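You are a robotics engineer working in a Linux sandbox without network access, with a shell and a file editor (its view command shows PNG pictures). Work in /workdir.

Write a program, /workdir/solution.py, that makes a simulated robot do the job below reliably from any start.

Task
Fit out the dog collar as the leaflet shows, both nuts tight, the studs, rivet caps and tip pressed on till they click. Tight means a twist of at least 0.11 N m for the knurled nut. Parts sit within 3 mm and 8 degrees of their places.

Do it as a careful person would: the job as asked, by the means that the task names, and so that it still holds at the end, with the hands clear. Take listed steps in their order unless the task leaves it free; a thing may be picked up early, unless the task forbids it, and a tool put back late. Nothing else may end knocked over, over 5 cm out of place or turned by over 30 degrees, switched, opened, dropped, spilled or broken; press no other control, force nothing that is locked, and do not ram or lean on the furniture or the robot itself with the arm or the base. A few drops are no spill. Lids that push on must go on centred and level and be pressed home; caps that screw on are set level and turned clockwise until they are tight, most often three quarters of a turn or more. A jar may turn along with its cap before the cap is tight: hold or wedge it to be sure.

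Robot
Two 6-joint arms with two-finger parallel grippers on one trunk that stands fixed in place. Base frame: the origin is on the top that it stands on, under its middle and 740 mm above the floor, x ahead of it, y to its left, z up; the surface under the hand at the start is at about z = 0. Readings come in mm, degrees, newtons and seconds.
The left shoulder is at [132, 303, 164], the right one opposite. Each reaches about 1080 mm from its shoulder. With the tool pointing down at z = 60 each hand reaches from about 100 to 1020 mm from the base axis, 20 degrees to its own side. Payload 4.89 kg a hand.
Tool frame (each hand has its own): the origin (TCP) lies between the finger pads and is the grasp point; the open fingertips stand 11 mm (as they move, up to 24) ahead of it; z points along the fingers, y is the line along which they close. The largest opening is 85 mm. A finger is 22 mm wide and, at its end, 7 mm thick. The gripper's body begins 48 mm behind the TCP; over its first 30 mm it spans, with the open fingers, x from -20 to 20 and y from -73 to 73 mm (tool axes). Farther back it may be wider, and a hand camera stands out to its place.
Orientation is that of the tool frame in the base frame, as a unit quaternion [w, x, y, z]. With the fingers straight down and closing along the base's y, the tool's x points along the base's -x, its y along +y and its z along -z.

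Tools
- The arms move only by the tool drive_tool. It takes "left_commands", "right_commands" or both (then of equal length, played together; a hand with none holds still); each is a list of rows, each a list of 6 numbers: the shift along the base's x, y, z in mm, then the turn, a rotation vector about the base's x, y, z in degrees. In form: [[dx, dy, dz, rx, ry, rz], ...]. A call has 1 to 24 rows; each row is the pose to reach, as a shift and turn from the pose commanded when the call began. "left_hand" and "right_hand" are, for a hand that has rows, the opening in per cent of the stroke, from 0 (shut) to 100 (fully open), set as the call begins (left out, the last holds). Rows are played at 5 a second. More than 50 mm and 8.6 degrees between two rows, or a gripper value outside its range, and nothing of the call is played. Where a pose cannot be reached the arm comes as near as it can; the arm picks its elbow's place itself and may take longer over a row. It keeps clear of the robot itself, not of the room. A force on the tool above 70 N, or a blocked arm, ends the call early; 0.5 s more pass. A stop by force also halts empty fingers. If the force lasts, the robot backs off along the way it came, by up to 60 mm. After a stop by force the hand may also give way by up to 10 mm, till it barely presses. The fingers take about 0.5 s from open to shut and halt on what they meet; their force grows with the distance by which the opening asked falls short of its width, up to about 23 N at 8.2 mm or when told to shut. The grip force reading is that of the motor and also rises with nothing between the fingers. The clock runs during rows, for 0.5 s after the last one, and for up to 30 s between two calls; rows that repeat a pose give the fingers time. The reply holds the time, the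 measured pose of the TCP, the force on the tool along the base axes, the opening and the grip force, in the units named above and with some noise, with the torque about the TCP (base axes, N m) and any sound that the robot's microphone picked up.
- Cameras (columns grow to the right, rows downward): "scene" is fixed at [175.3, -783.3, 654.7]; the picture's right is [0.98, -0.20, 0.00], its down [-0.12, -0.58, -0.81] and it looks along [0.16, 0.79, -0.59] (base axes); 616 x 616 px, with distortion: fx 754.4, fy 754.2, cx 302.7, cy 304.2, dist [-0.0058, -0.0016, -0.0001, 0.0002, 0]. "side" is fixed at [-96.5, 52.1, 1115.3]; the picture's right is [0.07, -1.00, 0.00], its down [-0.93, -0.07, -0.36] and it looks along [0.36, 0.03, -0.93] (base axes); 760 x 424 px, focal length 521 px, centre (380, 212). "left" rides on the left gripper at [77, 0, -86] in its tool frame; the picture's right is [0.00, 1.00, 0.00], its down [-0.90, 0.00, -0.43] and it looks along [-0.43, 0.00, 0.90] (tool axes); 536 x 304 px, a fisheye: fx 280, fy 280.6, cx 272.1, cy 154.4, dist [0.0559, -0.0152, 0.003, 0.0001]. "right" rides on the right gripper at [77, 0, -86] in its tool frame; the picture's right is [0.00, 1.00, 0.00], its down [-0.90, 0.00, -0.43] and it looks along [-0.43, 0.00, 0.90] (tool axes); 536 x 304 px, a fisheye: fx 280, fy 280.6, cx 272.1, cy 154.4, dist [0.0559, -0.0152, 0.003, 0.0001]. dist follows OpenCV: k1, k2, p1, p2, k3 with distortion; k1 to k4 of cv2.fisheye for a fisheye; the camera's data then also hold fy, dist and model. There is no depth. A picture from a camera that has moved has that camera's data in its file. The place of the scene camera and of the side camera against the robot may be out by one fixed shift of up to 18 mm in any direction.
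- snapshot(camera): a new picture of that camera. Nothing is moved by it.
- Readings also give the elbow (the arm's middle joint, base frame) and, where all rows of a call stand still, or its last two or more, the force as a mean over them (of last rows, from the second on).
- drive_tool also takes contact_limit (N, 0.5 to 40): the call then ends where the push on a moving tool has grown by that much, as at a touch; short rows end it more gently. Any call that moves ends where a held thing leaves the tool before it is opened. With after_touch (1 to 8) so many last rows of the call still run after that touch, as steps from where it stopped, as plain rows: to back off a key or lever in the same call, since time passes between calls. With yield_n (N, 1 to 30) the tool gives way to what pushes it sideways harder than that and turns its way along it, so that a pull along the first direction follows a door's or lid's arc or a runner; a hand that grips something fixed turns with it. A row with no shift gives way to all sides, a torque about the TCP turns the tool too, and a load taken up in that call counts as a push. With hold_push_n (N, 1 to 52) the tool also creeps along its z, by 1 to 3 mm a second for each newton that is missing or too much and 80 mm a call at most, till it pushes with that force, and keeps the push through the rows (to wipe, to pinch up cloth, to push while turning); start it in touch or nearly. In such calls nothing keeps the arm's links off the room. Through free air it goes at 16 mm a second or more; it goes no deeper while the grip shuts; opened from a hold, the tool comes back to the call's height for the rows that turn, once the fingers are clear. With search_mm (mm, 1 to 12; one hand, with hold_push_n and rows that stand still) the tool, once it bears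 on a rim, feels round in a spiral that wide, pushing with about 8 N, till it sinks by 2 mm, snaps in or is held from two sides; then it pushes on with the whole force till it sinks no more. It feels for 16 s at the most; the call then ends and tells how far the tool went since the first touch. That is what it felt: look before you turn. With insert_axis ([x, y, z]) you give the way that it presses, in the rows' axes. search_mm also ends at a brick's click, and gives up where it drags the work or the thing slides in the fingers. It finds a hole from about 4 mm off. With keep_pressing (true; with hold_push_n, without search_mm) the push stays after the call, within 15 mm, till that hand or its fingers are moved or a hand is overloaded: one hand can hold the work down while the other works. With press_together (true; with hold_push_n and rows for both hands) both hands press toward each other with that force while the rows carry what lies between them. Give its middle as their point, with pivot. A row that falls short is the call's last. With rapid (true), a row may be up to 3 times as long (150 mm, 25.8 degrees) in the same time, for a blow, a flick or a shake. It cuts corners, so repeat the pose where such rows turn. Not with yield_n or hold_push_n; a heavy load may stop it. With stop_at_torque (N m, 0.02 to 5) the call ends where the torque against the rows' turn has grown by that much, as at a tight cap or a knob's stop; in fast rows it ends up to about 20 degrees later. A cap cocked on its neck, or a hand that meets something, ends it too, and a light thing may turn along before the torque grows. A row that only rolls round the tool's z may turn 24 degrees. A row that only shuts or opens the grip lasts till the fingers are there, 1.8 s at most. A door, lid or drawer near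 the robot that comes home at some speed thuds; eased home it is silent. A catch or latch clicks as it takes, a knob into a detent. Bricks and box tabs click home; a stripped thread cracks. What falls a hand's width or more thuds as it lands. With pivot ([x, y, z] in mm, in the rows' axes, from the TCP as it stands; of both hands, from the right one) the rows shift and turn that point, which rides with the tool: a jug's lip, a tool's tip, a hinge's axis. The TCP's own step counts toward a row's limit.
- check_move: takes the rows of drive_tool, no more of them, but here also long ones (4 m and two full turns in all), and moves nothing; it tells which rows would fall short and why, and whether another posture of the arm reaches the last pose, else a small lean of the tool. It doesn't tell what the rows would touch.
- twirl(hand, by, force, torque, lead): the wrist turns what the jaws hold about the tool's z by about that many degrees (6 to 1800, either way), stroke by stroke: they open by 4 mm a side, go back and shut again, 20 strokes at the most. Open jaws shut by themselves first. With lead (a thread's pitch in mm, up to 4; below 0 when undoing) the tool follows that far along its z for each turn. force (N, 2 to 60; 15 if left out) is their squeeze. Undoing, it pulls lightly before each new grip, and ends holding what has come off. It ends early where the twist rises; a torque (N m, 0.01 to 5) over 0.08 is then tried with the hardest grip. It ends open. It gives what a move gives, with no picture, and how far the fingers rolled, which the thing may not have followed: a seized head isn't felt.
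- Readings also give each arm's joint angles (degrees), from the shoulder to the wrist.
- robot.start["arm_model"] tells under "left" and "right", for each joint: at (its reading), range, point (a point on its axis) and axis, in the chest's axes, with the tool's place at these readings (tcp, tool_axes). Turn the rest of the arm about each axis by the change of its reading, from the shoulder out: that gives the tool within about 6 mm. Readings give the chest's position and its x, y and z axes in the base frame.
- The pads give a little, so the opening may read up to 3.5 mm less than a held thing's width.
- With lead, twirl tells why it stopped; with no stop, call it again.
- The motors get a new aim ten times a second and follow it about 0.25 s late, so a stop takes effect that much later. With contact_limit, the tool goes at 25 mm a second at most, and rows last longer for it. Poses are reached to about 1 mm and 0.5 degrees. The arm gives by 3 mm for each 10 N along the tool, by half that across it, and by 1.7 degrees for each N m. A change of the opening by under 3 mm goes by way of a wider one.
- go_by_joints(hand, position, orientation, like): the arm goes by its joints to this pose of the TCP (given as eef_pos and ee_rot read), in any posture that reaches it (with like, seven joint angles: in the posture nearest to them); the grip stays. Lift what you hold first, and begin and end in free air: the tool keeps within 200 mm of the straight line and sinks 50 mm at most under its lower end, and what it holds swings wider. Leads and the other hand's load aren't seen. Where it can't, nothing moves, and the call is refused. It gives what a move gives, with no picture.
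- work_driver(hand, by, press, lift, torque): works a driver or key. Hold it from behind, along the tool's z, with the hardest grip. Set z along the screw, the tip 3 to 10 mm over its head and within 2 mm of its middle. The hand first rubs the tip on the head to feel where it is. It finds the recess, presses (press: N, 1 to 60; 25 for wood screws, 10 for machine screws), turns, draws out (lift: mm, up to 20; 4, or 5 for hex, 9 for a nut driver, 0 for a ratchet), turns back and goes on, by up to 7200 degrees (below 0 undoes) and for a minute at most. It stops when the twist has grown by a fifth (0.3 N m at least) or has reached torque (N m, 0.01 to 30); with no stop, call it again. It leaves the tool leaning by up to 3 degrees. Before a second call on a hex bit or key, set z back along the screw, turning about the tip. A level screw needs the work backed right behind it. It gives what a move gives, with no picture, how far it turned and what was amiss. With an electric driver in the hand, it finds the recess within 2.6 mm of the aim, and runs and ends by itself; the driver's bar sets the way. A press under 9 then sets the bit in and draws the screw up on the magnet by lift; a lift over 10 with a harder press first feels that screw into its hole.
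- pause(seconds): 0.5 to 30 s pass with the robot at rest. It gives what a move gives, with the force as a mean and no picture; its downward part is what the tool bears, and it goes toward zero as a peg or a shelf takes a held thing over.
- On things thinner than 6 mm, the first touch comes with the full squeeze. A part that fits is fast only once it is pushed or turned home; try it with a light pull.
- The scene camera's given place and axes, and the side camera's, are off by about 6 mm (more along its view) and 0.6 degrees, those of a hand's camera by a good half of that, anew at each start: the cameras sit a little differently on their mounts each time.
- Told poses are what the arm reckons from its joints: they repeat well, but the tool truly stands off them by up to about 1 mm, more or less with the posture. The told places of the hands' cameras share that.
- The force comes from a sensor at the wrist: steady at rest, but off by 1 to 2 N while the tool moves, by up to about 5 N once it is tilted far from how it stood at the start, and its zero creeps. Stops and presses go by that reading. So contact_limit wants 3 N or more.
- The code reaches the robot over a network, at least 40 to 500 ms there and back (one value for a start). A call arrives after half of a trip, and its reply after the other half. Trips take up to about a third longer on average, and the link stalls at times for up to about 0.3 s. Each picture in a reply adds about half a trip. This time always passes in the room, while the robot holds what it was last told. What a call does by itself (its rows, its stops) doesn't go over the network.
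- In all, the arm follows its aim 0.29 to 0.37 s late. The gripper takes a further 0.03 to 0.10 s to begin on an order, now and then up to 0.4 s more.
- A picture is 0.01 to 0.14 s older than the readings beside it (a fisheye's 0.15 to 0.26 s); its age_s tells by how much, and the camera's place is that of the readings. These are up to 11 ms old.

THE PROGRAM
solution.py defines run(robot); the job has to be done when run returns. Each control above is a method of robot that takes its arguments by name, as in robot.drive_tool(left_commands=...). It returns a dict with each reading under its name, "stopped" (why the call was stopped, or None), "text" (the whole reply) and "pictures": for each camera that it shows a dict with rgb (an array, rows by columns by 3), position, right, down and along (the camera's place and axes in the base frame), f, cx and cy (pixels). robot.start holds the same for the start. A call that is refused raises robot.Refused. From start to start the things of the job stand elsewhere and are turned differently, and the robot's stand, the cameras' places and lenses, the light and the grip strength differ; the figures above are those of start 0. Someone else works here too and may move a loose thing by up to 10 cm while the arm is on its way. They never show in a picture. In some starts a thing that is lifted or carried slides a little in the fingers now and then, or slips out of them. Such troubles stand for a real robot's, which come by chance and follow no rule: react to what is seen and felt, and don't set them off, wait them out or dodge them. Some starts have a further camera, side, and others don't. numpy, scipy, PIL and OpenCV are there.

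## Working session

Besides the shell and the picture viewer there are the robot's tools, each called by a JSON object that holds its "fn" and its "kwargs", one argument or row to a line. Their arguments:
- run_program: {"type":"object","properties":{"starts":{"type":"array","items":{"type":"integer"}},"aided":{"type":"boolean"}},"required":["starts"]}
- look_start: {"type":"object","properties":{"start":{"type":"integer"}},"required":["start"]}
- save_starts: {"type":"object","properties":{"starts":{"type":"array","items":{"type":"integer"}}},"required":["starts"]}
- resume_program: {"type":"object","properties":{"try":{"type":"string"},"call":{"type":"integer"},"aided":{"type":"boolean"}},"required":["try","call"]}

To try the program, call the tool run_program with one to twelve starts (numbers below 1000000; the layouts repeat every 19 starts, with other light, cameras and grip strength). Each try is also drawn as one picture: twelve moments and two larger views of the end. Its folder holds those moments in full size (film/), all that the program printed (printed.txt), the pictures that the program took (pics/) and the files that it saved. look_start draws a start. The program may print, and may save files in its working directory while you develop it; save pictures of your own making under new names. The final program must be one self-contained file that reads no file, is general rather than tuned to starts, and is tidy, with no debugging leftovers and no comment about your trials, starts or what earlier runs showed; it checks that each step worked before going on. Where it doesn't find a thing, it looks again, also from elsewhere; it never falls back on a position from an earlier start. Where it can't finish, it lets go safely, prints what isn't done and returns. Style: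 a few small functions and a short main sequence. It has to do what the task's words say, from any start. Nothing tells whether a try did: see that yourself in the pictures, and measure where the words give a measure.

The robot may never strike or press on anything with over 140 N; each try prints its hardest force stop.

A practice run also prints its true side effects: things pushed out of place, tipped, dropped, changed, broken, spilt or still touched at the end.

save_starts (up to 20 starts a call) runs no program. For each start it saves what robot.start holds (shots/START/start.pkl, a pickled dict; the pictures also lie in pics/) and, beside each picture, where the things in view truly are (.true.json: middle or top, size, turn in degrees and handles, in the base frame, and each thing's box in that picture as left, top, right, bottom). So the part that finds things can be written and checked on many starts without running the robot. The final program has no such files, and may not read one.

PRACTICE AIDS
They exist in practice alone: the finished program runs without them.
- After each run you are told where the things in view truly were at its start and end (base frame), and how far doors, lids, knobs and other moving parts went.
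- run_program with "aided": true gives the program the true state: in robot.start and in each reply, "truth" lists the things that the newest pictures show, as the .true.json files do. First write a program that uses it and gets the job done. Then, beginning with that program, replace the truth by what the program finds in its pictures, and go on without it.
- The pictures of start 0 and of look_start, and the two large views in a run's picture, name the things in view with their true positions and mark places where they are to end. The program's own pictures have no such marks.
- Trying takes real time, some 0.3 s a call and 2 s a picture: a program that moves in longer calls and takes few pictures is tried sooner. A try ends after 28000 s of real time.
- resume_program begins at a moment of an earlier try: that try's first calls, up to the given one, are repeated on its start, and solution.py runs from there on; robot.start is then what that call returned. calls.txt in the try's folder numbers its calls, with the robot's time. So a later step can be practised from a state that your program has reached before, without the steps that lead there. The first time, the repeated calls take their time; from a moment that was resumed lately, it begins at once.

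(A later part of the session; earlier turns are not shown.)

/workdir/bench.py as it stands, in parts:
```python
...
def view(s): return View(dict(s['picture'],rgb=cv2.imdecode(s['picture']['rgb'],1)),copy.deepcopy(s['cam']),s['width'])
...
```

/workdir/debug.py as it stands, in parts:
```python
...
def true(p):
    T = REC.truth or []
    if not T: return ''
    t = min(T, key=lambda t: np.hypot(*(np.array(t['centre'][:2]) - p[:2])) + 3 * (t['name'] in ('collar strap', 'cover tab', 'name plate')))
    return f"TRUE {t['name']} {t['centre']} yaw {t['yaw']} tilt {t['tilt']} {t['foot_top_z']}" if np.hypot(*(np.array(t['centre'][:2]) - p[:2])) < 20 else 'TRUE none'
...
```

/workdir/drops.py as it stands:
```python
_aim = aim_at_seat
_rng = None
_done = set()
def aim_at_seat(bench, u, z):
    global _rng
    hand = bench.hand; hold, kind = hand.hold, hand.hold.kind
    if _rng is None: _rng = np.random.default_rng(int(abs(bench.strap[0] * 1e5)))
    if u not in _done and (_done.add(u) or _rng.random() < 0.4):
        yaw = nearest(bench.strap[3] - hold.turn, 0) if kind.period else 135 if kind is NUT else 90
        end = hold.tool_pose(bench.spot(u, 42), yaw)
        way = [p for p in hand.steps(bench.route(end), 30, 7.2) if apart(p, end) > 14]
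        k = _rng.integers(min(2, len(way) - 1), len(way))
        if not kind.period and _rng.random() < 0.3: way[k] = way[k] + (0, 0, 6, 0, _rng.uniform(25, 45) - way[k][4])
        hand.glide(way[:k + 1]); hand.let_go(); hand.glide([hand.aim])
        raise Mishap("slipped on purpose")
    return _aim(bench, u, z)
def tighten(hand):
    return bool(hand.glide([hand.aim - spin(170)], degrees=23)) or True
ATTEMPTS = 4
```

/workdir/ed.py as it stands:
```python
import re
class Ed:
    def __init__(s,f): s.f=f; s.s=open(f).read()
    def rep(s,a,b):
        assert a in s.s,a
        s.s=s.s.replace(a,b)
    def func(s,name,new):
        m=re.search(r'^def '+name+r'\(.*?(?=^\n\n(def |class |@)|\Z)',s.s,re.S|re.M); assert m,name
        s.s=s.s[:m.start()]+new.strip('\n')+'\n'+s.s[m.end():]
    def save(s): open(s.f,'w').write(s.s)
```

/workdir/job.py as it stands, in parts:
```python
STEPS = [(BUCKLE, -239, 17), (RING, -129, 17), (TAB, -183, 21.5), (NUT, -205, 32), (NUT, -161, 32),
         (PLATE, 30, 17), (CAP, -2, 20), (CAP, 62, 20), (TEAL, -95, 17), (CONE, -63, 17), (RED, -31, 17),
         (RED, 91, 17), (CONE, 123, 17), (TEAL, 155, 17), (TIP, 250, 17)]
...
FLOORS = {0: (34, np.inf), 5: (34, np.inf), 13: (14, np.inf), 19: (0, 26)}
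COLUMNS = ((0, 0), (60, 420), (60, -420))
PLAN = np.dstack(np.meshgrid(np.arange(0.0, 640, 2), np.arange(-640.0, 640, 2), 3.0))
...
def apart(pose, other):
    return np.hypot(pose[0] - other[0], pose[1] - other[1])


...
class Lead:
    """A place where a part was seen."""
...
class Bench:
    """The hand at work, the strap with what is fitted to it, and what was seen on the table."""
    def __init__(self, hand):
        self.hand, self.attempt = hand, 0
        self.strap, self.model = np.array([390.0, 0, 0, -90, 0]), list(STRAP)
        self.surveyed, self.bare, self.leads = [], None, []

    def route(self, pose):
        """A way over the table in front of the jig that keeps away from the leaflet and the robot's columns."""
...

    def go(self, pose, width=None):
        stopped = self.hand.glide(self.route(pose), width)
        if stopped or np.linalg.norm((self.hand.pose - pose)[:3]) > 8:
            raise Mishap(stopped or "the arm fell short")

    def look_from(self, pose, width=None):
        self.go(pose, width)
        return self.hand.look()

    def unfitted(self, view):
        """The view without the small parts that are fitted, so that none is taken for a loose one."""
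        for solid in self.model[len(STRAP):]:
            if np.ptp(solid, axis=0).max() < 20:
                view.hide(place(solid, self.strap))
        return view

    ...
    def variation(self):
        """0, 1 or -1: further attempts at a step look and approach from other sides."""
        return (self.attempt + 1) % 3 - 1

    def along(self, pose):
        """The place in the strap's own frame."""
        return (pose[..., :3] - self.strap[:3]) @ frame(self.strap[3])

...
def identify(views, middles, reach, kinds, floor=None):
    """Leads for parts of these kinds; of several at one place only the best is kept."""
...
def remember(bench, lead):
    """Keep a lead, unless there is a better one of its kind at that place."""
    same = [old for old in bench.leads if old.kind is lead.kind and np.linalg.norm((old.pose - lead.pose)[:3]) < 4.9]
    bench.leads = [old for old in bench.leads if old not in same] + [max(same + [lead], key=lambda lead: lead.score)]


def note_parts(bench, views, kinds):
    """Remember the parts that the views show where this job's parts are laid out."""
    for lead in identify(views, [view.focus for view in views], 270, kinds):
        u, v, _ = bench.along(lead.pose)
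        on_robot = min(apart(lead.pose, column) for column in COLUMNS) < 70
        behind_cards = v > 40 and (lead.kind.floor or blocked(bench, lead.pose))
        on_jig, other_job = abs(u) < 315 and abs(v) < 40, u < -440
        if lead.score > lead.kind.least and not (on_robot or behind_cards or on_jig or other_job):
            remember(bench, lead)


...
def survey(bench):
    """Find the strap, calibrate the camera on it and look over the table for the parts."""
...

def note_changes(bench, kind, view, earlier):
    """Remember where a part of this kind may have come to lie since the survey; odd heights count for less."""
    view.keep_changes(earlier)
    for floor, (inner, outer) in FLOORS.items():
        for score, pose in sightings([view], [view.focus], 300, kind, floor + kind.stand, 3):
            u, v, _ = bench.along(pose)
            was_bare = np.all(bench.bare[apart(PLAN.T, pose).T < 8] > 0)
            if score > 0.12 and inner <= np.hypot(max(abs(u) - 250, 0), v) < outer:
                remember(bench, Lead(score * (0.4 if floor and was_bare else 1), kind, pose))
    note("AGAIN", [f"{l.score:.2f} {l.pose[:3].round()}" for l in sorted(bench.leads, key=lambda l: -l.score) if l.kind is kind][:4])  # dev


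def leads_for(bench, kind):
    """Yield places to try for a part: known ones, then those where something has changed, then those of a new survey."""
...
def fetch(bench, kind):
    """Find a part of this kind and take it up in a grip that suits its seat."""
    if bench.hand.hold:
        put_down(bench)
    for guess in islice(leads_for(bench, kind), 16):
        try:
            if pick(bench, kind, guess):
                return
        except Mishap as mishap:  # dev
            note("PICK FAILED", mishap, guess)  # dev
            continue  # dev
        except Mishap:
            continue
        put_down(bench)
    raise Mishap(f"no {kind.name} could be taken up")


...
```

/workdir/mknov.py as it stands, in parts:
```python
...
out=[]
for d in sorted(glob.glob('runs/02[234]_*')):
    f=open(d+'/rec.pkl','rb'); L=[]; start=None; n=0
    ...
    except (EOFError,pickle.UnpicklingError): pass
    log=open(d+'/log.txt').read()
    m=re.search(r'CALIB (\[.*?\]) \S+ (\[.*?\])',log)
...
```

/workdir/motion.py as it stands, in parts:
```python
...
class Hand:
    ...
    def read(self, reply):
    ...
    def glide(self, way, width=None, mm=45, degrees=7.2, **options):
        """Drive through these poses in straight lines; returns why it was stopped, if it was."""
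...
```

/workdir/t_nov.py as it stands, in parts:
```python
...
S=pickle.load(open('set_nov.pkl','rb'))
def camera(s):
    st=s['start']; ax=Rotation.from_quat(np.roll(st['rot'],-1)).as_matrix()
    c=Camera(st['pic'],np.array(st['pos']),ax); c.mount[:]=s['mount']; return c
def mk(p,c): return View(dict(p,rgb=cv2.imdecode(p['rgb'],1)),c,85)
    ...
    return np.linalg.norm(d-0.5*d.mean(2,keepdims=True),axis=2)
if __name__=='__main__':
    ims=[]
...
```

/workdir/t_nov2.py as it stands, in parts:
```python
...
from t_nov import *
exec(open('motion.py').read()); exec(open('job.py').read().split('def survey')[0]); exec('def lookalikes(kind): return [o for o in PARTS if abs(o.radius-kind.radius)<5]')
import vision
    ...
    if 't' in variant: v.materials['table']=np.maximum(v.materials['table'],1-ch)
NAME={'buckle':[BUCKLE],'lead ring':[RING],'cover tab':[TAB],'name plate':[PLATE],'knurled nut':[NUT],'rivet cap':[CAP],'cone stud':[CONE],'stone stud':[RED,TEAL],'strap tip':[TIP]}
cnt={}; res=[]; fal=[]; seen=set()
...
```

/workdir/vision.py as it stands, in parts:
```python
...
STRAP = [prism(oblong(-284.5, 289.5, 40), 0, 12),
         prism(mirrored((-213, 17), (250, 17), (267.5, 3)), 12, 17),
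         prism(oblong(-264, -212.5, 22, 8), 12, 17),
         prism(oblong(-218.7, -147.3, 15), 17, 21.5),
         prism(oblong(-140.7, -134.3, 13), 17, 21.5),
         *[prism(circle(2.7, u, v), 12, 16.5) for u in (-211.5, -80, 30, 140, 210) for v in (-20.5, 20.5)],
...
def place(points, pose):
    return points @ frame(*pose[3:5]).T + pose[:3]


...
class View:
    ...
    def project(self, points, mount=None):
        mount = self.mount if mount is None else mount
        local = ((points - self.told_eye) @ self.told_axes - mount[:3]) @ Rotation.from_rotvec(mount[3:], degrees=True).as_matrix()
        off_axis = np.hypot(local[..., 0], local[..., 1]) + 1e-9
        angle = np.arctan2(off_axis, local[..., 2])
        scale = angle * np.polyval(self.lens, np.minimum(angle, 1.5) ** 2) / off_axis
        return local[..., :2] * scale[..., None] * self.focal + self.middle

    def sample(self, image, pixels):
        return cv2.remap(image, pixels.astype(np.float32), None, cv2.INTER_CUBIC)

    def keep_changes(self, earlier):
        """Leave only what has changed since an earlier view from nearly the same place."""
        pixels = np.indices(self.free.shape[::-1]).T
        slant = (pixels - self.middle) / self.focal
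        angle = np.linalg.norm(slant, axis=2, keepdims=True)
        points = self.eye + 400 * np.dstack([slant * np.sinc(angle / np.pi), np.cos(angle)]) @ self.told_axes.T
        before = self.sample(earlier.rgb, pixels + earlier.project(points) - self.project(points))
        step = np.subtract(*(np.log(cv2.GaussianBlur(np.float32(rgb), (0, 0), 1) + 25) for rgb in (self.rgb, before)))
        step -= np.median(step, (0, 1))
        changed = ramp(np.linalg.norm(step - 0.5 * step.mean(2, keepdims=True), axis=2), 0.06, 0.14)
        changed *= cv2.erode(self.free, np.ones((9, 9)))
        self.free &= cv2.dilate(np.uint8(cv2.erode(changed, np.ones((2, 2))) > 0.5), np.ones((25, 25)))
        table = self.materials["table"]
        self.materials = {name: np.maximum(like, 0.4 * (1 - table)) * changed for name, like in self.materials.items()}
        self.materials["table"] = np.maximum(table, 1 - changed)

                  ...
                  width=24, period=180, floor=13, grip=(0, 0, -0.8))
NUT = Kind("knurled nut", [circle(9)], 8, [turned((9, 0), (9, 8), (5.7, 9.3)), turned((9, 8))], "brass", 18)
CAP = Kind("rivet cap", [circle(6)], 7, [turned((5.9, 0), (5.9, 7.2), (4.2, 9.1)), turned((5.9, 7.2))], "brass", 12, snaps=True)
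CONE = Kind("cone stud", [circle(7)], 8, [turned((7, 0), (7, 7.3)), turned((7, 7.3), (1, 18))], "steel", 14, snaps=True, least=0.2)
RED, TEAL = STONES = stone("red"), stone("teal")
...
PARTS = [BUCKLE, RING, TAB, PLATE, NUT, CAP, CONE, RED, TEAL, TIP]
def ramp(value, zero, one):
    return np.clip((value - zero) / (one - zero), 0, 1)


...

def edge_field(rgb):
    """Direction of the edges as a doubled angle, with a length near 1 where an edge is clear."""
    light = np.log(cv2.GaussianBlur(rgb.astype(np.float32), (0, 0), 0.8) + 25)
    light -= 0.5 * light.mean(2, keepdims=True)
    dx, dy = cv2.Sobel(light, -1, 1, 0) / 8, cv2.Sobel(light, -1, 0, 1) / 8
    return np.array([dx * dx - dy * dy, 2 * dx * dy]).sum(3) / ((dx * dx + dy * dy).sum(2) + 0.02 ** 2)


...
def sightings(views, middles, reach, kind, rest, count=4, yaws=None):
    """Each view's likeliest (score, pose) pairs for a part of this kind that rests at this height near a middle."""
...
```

```bash
cd /workdir && sed -i "s/runs\/02\[234\]_\*/runs\/02[45]_*/" mknov.py && python3 mknov.py | tail -8 && python3 - <<'E'
from ed import Ed
v=Ed('vision.py')
v.rep('''        before = self.sample(earlier.rgb, pixels + earlier.project(points) - self.project(points))
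        step = np.subtract(*(np.log(cv2.GaussianBlur(np.float32(rgb), (0, 0), 1) + 25) for rgb in (self.rgb, before)))
        step -= np.median(step, (0, 1))
        changed = ramp(np.linalg.norm(step - 0.5 * step.mean(2, keepdims=True), axis=2), 0.06, 0.14)
''','''        now = shades(self.rgb, 1)
        before = self.sample(shades(earlier.rgb, 1), pixels + earlier.project(points) - self.project(points))
        before += np.median(now - before, (0, 1))
        step = now - np.clip(now, cv2.erode(before, None), cv2.dilate(before, None))
        changed = ramp(np.linalg.norm(step, axis=2), 0.04, 0.1)
''')
v.rep('''def edge_field(rgb):
    """Direction of the edges as a doubled angle, with a length near 1 where an edge is clear."""
    light = np.log(cv2.GaussianBlur(rgb.astype(np.float32), (0, 0), 0.8) + 25)
    light -= 0.5 * light.mean(2, keepdims=True)
''','''def shades(rgb, blur=0.8):
    """The picture on a log scale, with brightness counting less than colour."""
    light = np.log(cv2.GaussianBlur(rgb.astype(np.float32), (0, 0), blur) + 25)
    return light - 0.5 * light.mean(2, keepdims=True)


def edge_field(rgb):
    """Direction of the edges as a doubled angle, with a length near 1 where an edge is clear."""
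    light = shades(rgb)
''')
v.rep("shades(self.rgb, 1)","shades(self.rgb)"); v.rep("shades(earlier.rgb, 1)","shades(earlier.rgb)"); v.rep("def shades(rgb, blur=0.8)","def shades(rgb)"); v.rep("(0, 0), blur) + 25)","(0, 0), 0.8) + 25)")
v.save()
j=Ed('job.py')
j.rep('''    def go(self, pose, width=None):
        stopped = self.hand.glide(self.route(pose), width)
        if stopped or''','''    def go(self, pose, width=None):
        """Move to the pose; low down behind the strap, where the leaflet stands, the hand feels its way."""
        *way, over, pose = self.route(pose)
        if over[0] > self.strap[0] + 50 and over[2] < 200:
            stopped = self.hand.glide(way, width) or self.hand.glide([over, pose], contact_limit=10)
        else:
            stopped = self.hand.glide([*way, over, pose], width)
        if stopped or''')
j.rep("self.hand, self.attempt = hand, 0","self.hand, self.attempt, self.tries = hand, 0, 0")
j.rep('''further attempts at a step look and approach from other sides."""
        return (self.attempt + 1) % 3 - 1''','''further tries look and approach from other sides."""
        return (self.tries + 1) % 3 - 1''')
j.rep("for guess in islice(leads_for(bench, kind), 16):","for bench.tries, guess in enumerate(islice(leads_for(bench, kind), 16), bench.attempt):")
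j.func('blocked','''def allowed(bench, pose, was_bare):
    """Whether a part of this job may be sought at this place: not on the robot, the other job or the leaflet."""
    (u, v, _), x, y = bench.along(pose), PLAN[..., 0], PLAN[..., 1]
    way = (x > bench.strap[0] + 50) & (x < pose[0] + 10) & (abs(y - pose[1]) < 40)
    behind_cards = v > 230 or np.sum(bench.bare[way] < 0) > 500
    on_robot = min(apart(pose, column) for column in COLUMNS) < 70
    return not (behind_cards or on_robot) and (was_bare or -440 < u < 600)''')
j.func('note_parts','''def note_parts(bench, views, kinds):
    """Remember the parts that the views show where this job's parts are laid out."""
    for lead in identify(views, [view.focus for view in views], 270, kinds):
        u, v, _ = bench.along(lead.pose)
        misplaced = abs(u) < 315 and abs(v) < 40 or v > 40 and lead.kind.floor
        if lead.score > lead.kind.least and not misplaced and allowed(bench, lead.pose, False):
            remember(bench, lead)''')
j.func('note_changes','''def note_changes(bench, kind, view, earlier):
    """Remember where a part of this kind may have come to lie since the survey."""
    view.keep_changes(earlier)
    for floor, (inner, outer) in FLOORS.items():
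        for score, pose in sightings([view], [view.focus], 300, kind, floor + kind.stand, 3):
            u, v, _ = bench.along(pose)
            was_bare = np.min(bench.bare[apart(PLAN.T, pose).T < 8], initial=1) > 0 < pose[0]
            possible = floor == 0 if was_bare else inner <= np.hypot(max(abs(u) - 250, 0), v) < outer and v < 55
            if score > 0.12 and possible and allowed(bench, pose, was_bare):
                remember(bench, Lead(score, kind, pose))
    note("AGAIN", [f"{l.score:.2f} {l.pose[:3].round()}" for l in sorted(bench.leads, key=lambda l: -l.score) if l.kind is kind][:4])  # dev''')
j.save()
E
cat > t_nov3.py <<'E'
import time,sys,re
exec(open('/workdir/t_nov.py').read().split("if __name__")[0]); exec(open('motion.py').read()); exec(open('job.py').read())
def note(*a): pass
NAME={'knurled nut':[NUT],'rivet cap':[CAP],'cone stud':[CONE],'stone stud':[RED,TEAL]}
class H: pass
for s in S[int(sys.argv[1])::2]:
    if s['run'][-3:] in('165','166'): continue
    c=camera(s); b=Bench(H()); b.strap=strap=np.array(s['strap']); refs=[mk(p,c) for p,_ in s['ref']]; b.bare=sum(map(bare_table,refs)); orig=[t for _,T in s['ref'] for t in T or []]
    # group the looks into rounds and look for the kind that the log names
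    lines=open(s['run']+'/log.txt').read().split('\n'); want={}; cur=None
    for l in lines:
        if l.startswith('====='): cur=(' '.join(l.split()[1:-1]),l.split()[-1])
        m=re.match(r'  #(\d+) picture',l)
        if m: want[int(m[1])]=cur
    groups={}
    for n,i,p,T in s['pairs']: groups.setdefault(want[n],{}).setdefault(i,(n,p,T))
    for (name,u0),g in groups.items():
        kind=[k for k in PARTS if k.name==name][0]
        if kind.period: continue
        idx=[k for k,st in enumerate(STEPS) if st[0] is kind and st[1]==int(u0)][0]
        b.model=list(STRAP)+[place(so,np.array([u,0,z-4.8*(k is NUT)*0,0,0])) for k,u,z in STEPS[:idx] for so in k.solids]; b.leads=[]; allT=[]
        for i,(n,p,T) in g.items():
            note_changes(b,kind,b.unfitted(mk(p,c)),refs[i]); allT+=T or []
        def what(l):
            t=min(allT,key=lambda t:apart(t['centre'],l.pose)+30*(t['name']=='collar strap'))
            if apart(t['centre'],l.pose)>13: return '-'
            mv=not any(o['name']==t['name'] and apart(o['centre'],t['centre'])<4 for o in orig)
            return ('*' if kind in NAME.get(t['name'],[]) and mv else '')+t['name'].split()[0]+(f"/{t['tilt']}" if t['tilt']>20 else '')
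        print(s['run'][-3:],name,len(g),'views:',' '.join(f"{l.score:.2f}@{l.pose[2]:.0f}{what(l)}"+(str(b.along(l.pose)[:2].round().astype(int).tolist()).replace(' ','') if what(l)=='-' else '') for l in sorted(b.leads,key=lambda l:-l.score)[:9]),len(b.leads),flush=True)
E
export OMP_NUM_THREADS=1 OPENBLAS_NUM_THREADS=1; timeout 500 python3 t_nov3.py 0 > v/n0.txt 2>&1 & timeout 500 python3 t_nov3.py 1 > v/n1.txt 2>&1; wait; cat v/n0.txt v/n1.txt
```

```text
runs/025_start170 45 2.4 0.79
runs/025_start171 31 1.7 0.47
runs/025_start172 22 1.5 0.66
runs/025_start173 2 0.6 0.31
runs/025_start174 36 1.8 0.66
runs/025_start175 3 1.6 0.72
runs/025_start176 60 2.5 1.5
runs/025_start177 42 2.4 0.99
163 knurled nut 9 views: 0.82@0*knurled 0.28@0-[167,-164] 0.27@0strap 0.26@0-[169,-187] 0.21@0strap 0.19@0-[-275,33] 0.18@5-[-145,-117] 0.17@13-[-150,-116] 0.15@19lead 14
163 rivet cap 9 views: 0.79@0*rivet/180 0.41@19*rivet/90 0.25@0-[168,-206] 0.25@0strap 0.25@0-[-276,34] 0.23@0-[149,-189] 0.22@0strap 0.16@13-[-142,-20] 0.15@13-[-151,-117] 26
163 red stud 9 views: 0.36@0cone/119 0.20@19rivet/90 0.19@19buckle 0.18@19buckle 0.18@19buckle 0.17@13cone/119 0.17@5cone/119 0.17@19-[-250,-11] 0.17@13-[-147,-171] 18
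163 cone stud 1 views: 0.49@0*cone/119 0.47@0stone 0.22@0-[-53,-109] 0.19@19buckle 4
167 knurled nut 1 views: 0.53@0*knurled 0.15@5-[-60,-63] 0.15@13-[-59,-64] 0.14@19buckle 0.14@5-[-136,-76] 5
167 rivet cap 4 views: 0.61@0*rivet 0.51@0*rivet 0.37@5*rivet 0.37@13*rivet 0.36@13*rivet 0.27@0-[151,-305] 0.24@0-[153,-278] 0.17@13-[144,-296] 0.17@5-[-77,-69] 21
167 red stud 9 views: 0.37@0*stone/97 0.21@0cone 0.20@5strap 0.20@5strap 0.20@13-[151,-287] 0.19@13-[168,-284] 0.18@19buckle 0.18@13*stone/97 0.17@19buckle 32
167 cone stud 9 views: 0.30@0*cone 0.22@0-[-37,-96] 0.20@0-[-243,-116] 0.20@13strap 0.20@5strap 0.19@5*cone 0.19@13*cone 0.19@19buckle 0.19@13-[152,-286] 29
167 teal stud 9 views: 0.20@0cone 0.20@5strap 0.20@13strap 0.19@19buckle 0.19@13strap 0.17@19buckle 0.16@19buckle 0.15@5-[-99,-123] 0.15@0strap 27
169 knurled nut 9 views: 0.24@0parts 0.19@19buckle 0.18@0-[-181,-118] 0.17@19*knurled/90 0.17@0-[-72,-78] 0.16@19*knurled/90 0.16@0stone 0.15@0-[-70,-98] 0.14@19lead 19
169 red stud 9 views: 0.52@0*stone/90 0.39@0*stone/165 0.29@13-[59,-118] 0.20@13*stone/165 0.20@19knurled/90 0.19@19buckle 0.18@19knurled/90 0.15@13-[-143,-142] 0.15@13-[-78,-142] 14
169 teal stud 3 views: 0.82@0*stone 0.16@13-[-78,-142] 0.15@0-[-17,-73] 0.13@13-[-75,-90] 0.12@0strap 5
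171 knurled nut 9 views: 0.90@0*knurled 0.18@19*knurled/169 0.17@0stone 0.16@19buckle 0.16@0-[-87,-111] 0.16@0-[-92,-85] 0.15@19buckle 0.14@5-[-160,-104] 0.14@0-[-262,-145] 17
173 knurled nut 1 views: 0.87@0*knurled 0.16@19-[-248,-13] 0.15@19buckle 3
177 knurled nut 9 views: 0.60@0*knurled/93 0.31@5*knurled/93 0.27@13*knurled/93 0.19@0rivet 0.19@0-[-291,-112] 0.17@0-[-90,-115] 0.17@0stone 0.16@19-[-249,-13] 0.15@0-[-280,-139] 21
177 red stud 9 views: 0.29@5strap 0.29@13strap 0.23@0*stone/139 0.23@0letter/102 0.22@13strap 0.20@0letter/102 0.17@0letter/102 0.17@19buckle 0.16@19buckle 31
177 cone stud 1 views: 0.49@0*cone/90 1
164 knurled nut 9 views: 0.94@0*knurled 0.31@0-[58,-232] 0.31@0strap 0.30@0-[87,-234] 0.27@0-[82,-234] 0.19@13strap 0.19@5strap 0.19@19*knurled/91 0.18@13-[-73,-197] 37
164 rivet cap 9 views: 0.46@19*rivet 0.26@0-[-190,-245] 0.24@0-[56,-251] 0.24@0-[79,-259] 0.23@0strap 0.22@0-[-117,-187] 0.20@19knurled/90 0.17@13-[10,-166] 0.16@5-[-120,-187] 24
164 cone stud 1 views: 0.30@13stone/90 0.15@19knurled/90 0.13@19-[-131,-15] 3
164 teal stud 9 views: 0.26@19name 0.26@19knurled/90 0.19@13*stone/90 0.18@19-[-248,7] 0.18@19buckle 0.17@19-[-250,-12] 0.15@19-[-130,-15] 0.15@5-[-22,-166] 0.15@13-[-135,-14] 15
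168 rivet cap 1 views: 0.57@0*rivet 0.17@0-[-171,-35] 0.15@13-[-138,19] 0.15@19-[-133,18] 4
168 red stud 3 views: 0.43@0*stone 0.22@5*stone 0.22@13*stone 0.21@19cone 0.16@19buckle 0.16@13-[-99,-152] 0.15@19-[-245,-11] 0.15@5-[-103,-154] 0.14@13-[-94,-98] 10
168 cone stud 9 views: 0.32@19*cone 0.27@0-[-301,-8] 0.25@0-[-293,-108] 0.23@0-[-261,-126] 0.22@0-[-286,-126] 0.16@13-[-165,-97] 0.16@13-[-302,-6] 0.16@5-[-160,-98] 0.15@0-[-90,-84] 27
170 knurled nut 1 views: 0.59@0*knurled 0.30@13*knurled 0.30@5*knurled 0.19@19buckle 0.15@0-[-275,-79] 0.13@5-[-88,-102] 0.13@13-[-87,-99] 7
170 rivet cap 9 views: 0.26@13*rivet 0.26@19*rivet 0.24@13*rivet 0.18@19buckle 0.18@0parts 0.17@19lead 0.16@0-[-277,-80] 0.16@19lead 0.16@19buckle 18
172 red stud 9 views: 0.35@0cone/90 0.28@0*stone/90 0.19@5*stone/90 0.18@5cone/90 0.18@13cone/90 0.17@13*stone/90 0.17@19buckle 0.17@5-[-94,-124] 0.16@13-[-97,-122] 23
172 cone stud 2 views: 0.46@0*cone/90 0.24@5*cone/90 0.21@13*cone/90 0.13@13-[-15,-99] 0.13@5-[-20,-101] 0.13@13-[-31,-116] 0.13@13-[-26,-171] 0.13@5-[-31,-175] 0.13@5-[-36,-120] 10
172 teal stud 9 views: 0.37@0*stone/90 0.17@13-[-97,-123] 0.17@5-[-94,-125] 0.16@19buckle 0.16@19buckle 0.14@5-[-85,-180] 0.14@13-[-92,-178] 0.14@19lead 0.14@0-[-148,-159] 22
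174 knurled nut 9 views: 0.58@0*knurled 0.44@0*knurled/180 0.34@0*knurled/90 0.15@19-[-245,-14] 0.14@19buckle 0.14@13-[-83,-93] 0.14@0stone 0.14@5-[-142,-93] 0.14@5-[-84,-94] 11
174 rivet cap 1 views: 0.60@0*rivet 0.23@0-[241,-220] 0.23@0strap 3
174 red stud 1 views: 0.49@19*stone 0.20@19buckle 0.18@19buckle 0.13@0-[-67,-77] 4
174 teal stud 1 views: 0.41@13*stone 1
176 knurled nut 2 views: 0.81@0*knurled 0.58@0*knurled 0.38@13*knurled 0.38@5*knurled 0.37@13*knurled 0.16@0-[-59,-89] 0.15@5-[-124,-78] 0.14@19buckle 0.14@13-[-127,-75] 10
176 knurled nut 9 views: 0.58@0*knurled 0.38@13*knurled 0.37@5*knurled 0.21@0stone 0.17@0-[-58,-89] 0.16@5-[-125,-79] 0.15@13-[-128,-77] 0.15@19buckle 0.13@5-[-62,-88] 15
176 red stud 1 views: 0.57@0*stone 0.21@5strap 0.20@13strap 0.17@0strap 0.16@13-[-68,-75] 0.15@5-[-67,-78] 0.14@0-[91,-227] 7
176 cone stud 9 views: 0.25@0-[-55,-64] 0.24@0-[419,-186] 0.21@0strap 0.20@5strap 0.20@13strap 0.20@13strap 0.19@13strap 0.18@0-[95,-231] 0.17@0-[239,-373] 28
```

```bash
cd /workdir && ls && wc -l vision.py motion.py job.py debug.py drops.py && cat build.sh
```

```text
__pycache__
ba.pkl
ba.py
ba2.pkl
base.py
bench.py
build.sh
cam.py
data.py
debug.py
drops.py
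ed.py
exp1.py
exp2.py
explore1.py
explore10.py
explore2.py
explore3.py
explore4.py
explore5.py
explore6.py
explore7.py
explore8.py
explore9.py
job.py
job_v1.py
job_v2.py
job_v3.py
job_v4.py
mknov.py
mkset.py
motion.py
motion_v2.py
motion_v3.py
motion_v4.py
mounts.pkl
pics
post.pkl
rec.py
runs
set.pkl
set_lying.pkl
set_nov.pkl
shapefit.py
shots
solution.py
start0
summ.py
t1.py
t2.py
t3.py
t4.py
t5.py
t6.py
t7.py
t8.py
t_cal.py
t_cam.py
t_close.py
t_close2.py
t_close3.py
t_find.py
t_held.py
t_id.py
t_lay.py
t_mem.py
t_nov.py
t_nov2.py
t_nov3.py
t_parts.py
t_room.py
t_show.py
t_show2.py
t_strap.py
t_strap2.py
t_survey.py
t_w.py
t_wire.py
t_wire2.py
tile.py
v
vision.py
vision_v2.py
vision_v3.py
vision_v4.py
vt.py
  386 vision.py
   99 motion.py
  627 job.py
   44 debug.py
   19 drops.py
 1175 total
#!/bin/sh
# usage: build.sh parts...  -> solution.py
for f in "$@"; do cat $f; echo; echo; done | cat -s | python3 -c "
import sys,re
s=sys.stdin.read()
s=re.sub(r'\n\n(?=(def |class |@dataclass))', '\n\n\n', s)
open('/workdir/solution.py','w').write(s.rstrip()+'\n')"
python3 -m py_compile /workdir/solution.py && wc -l /workdir/solution.py
```

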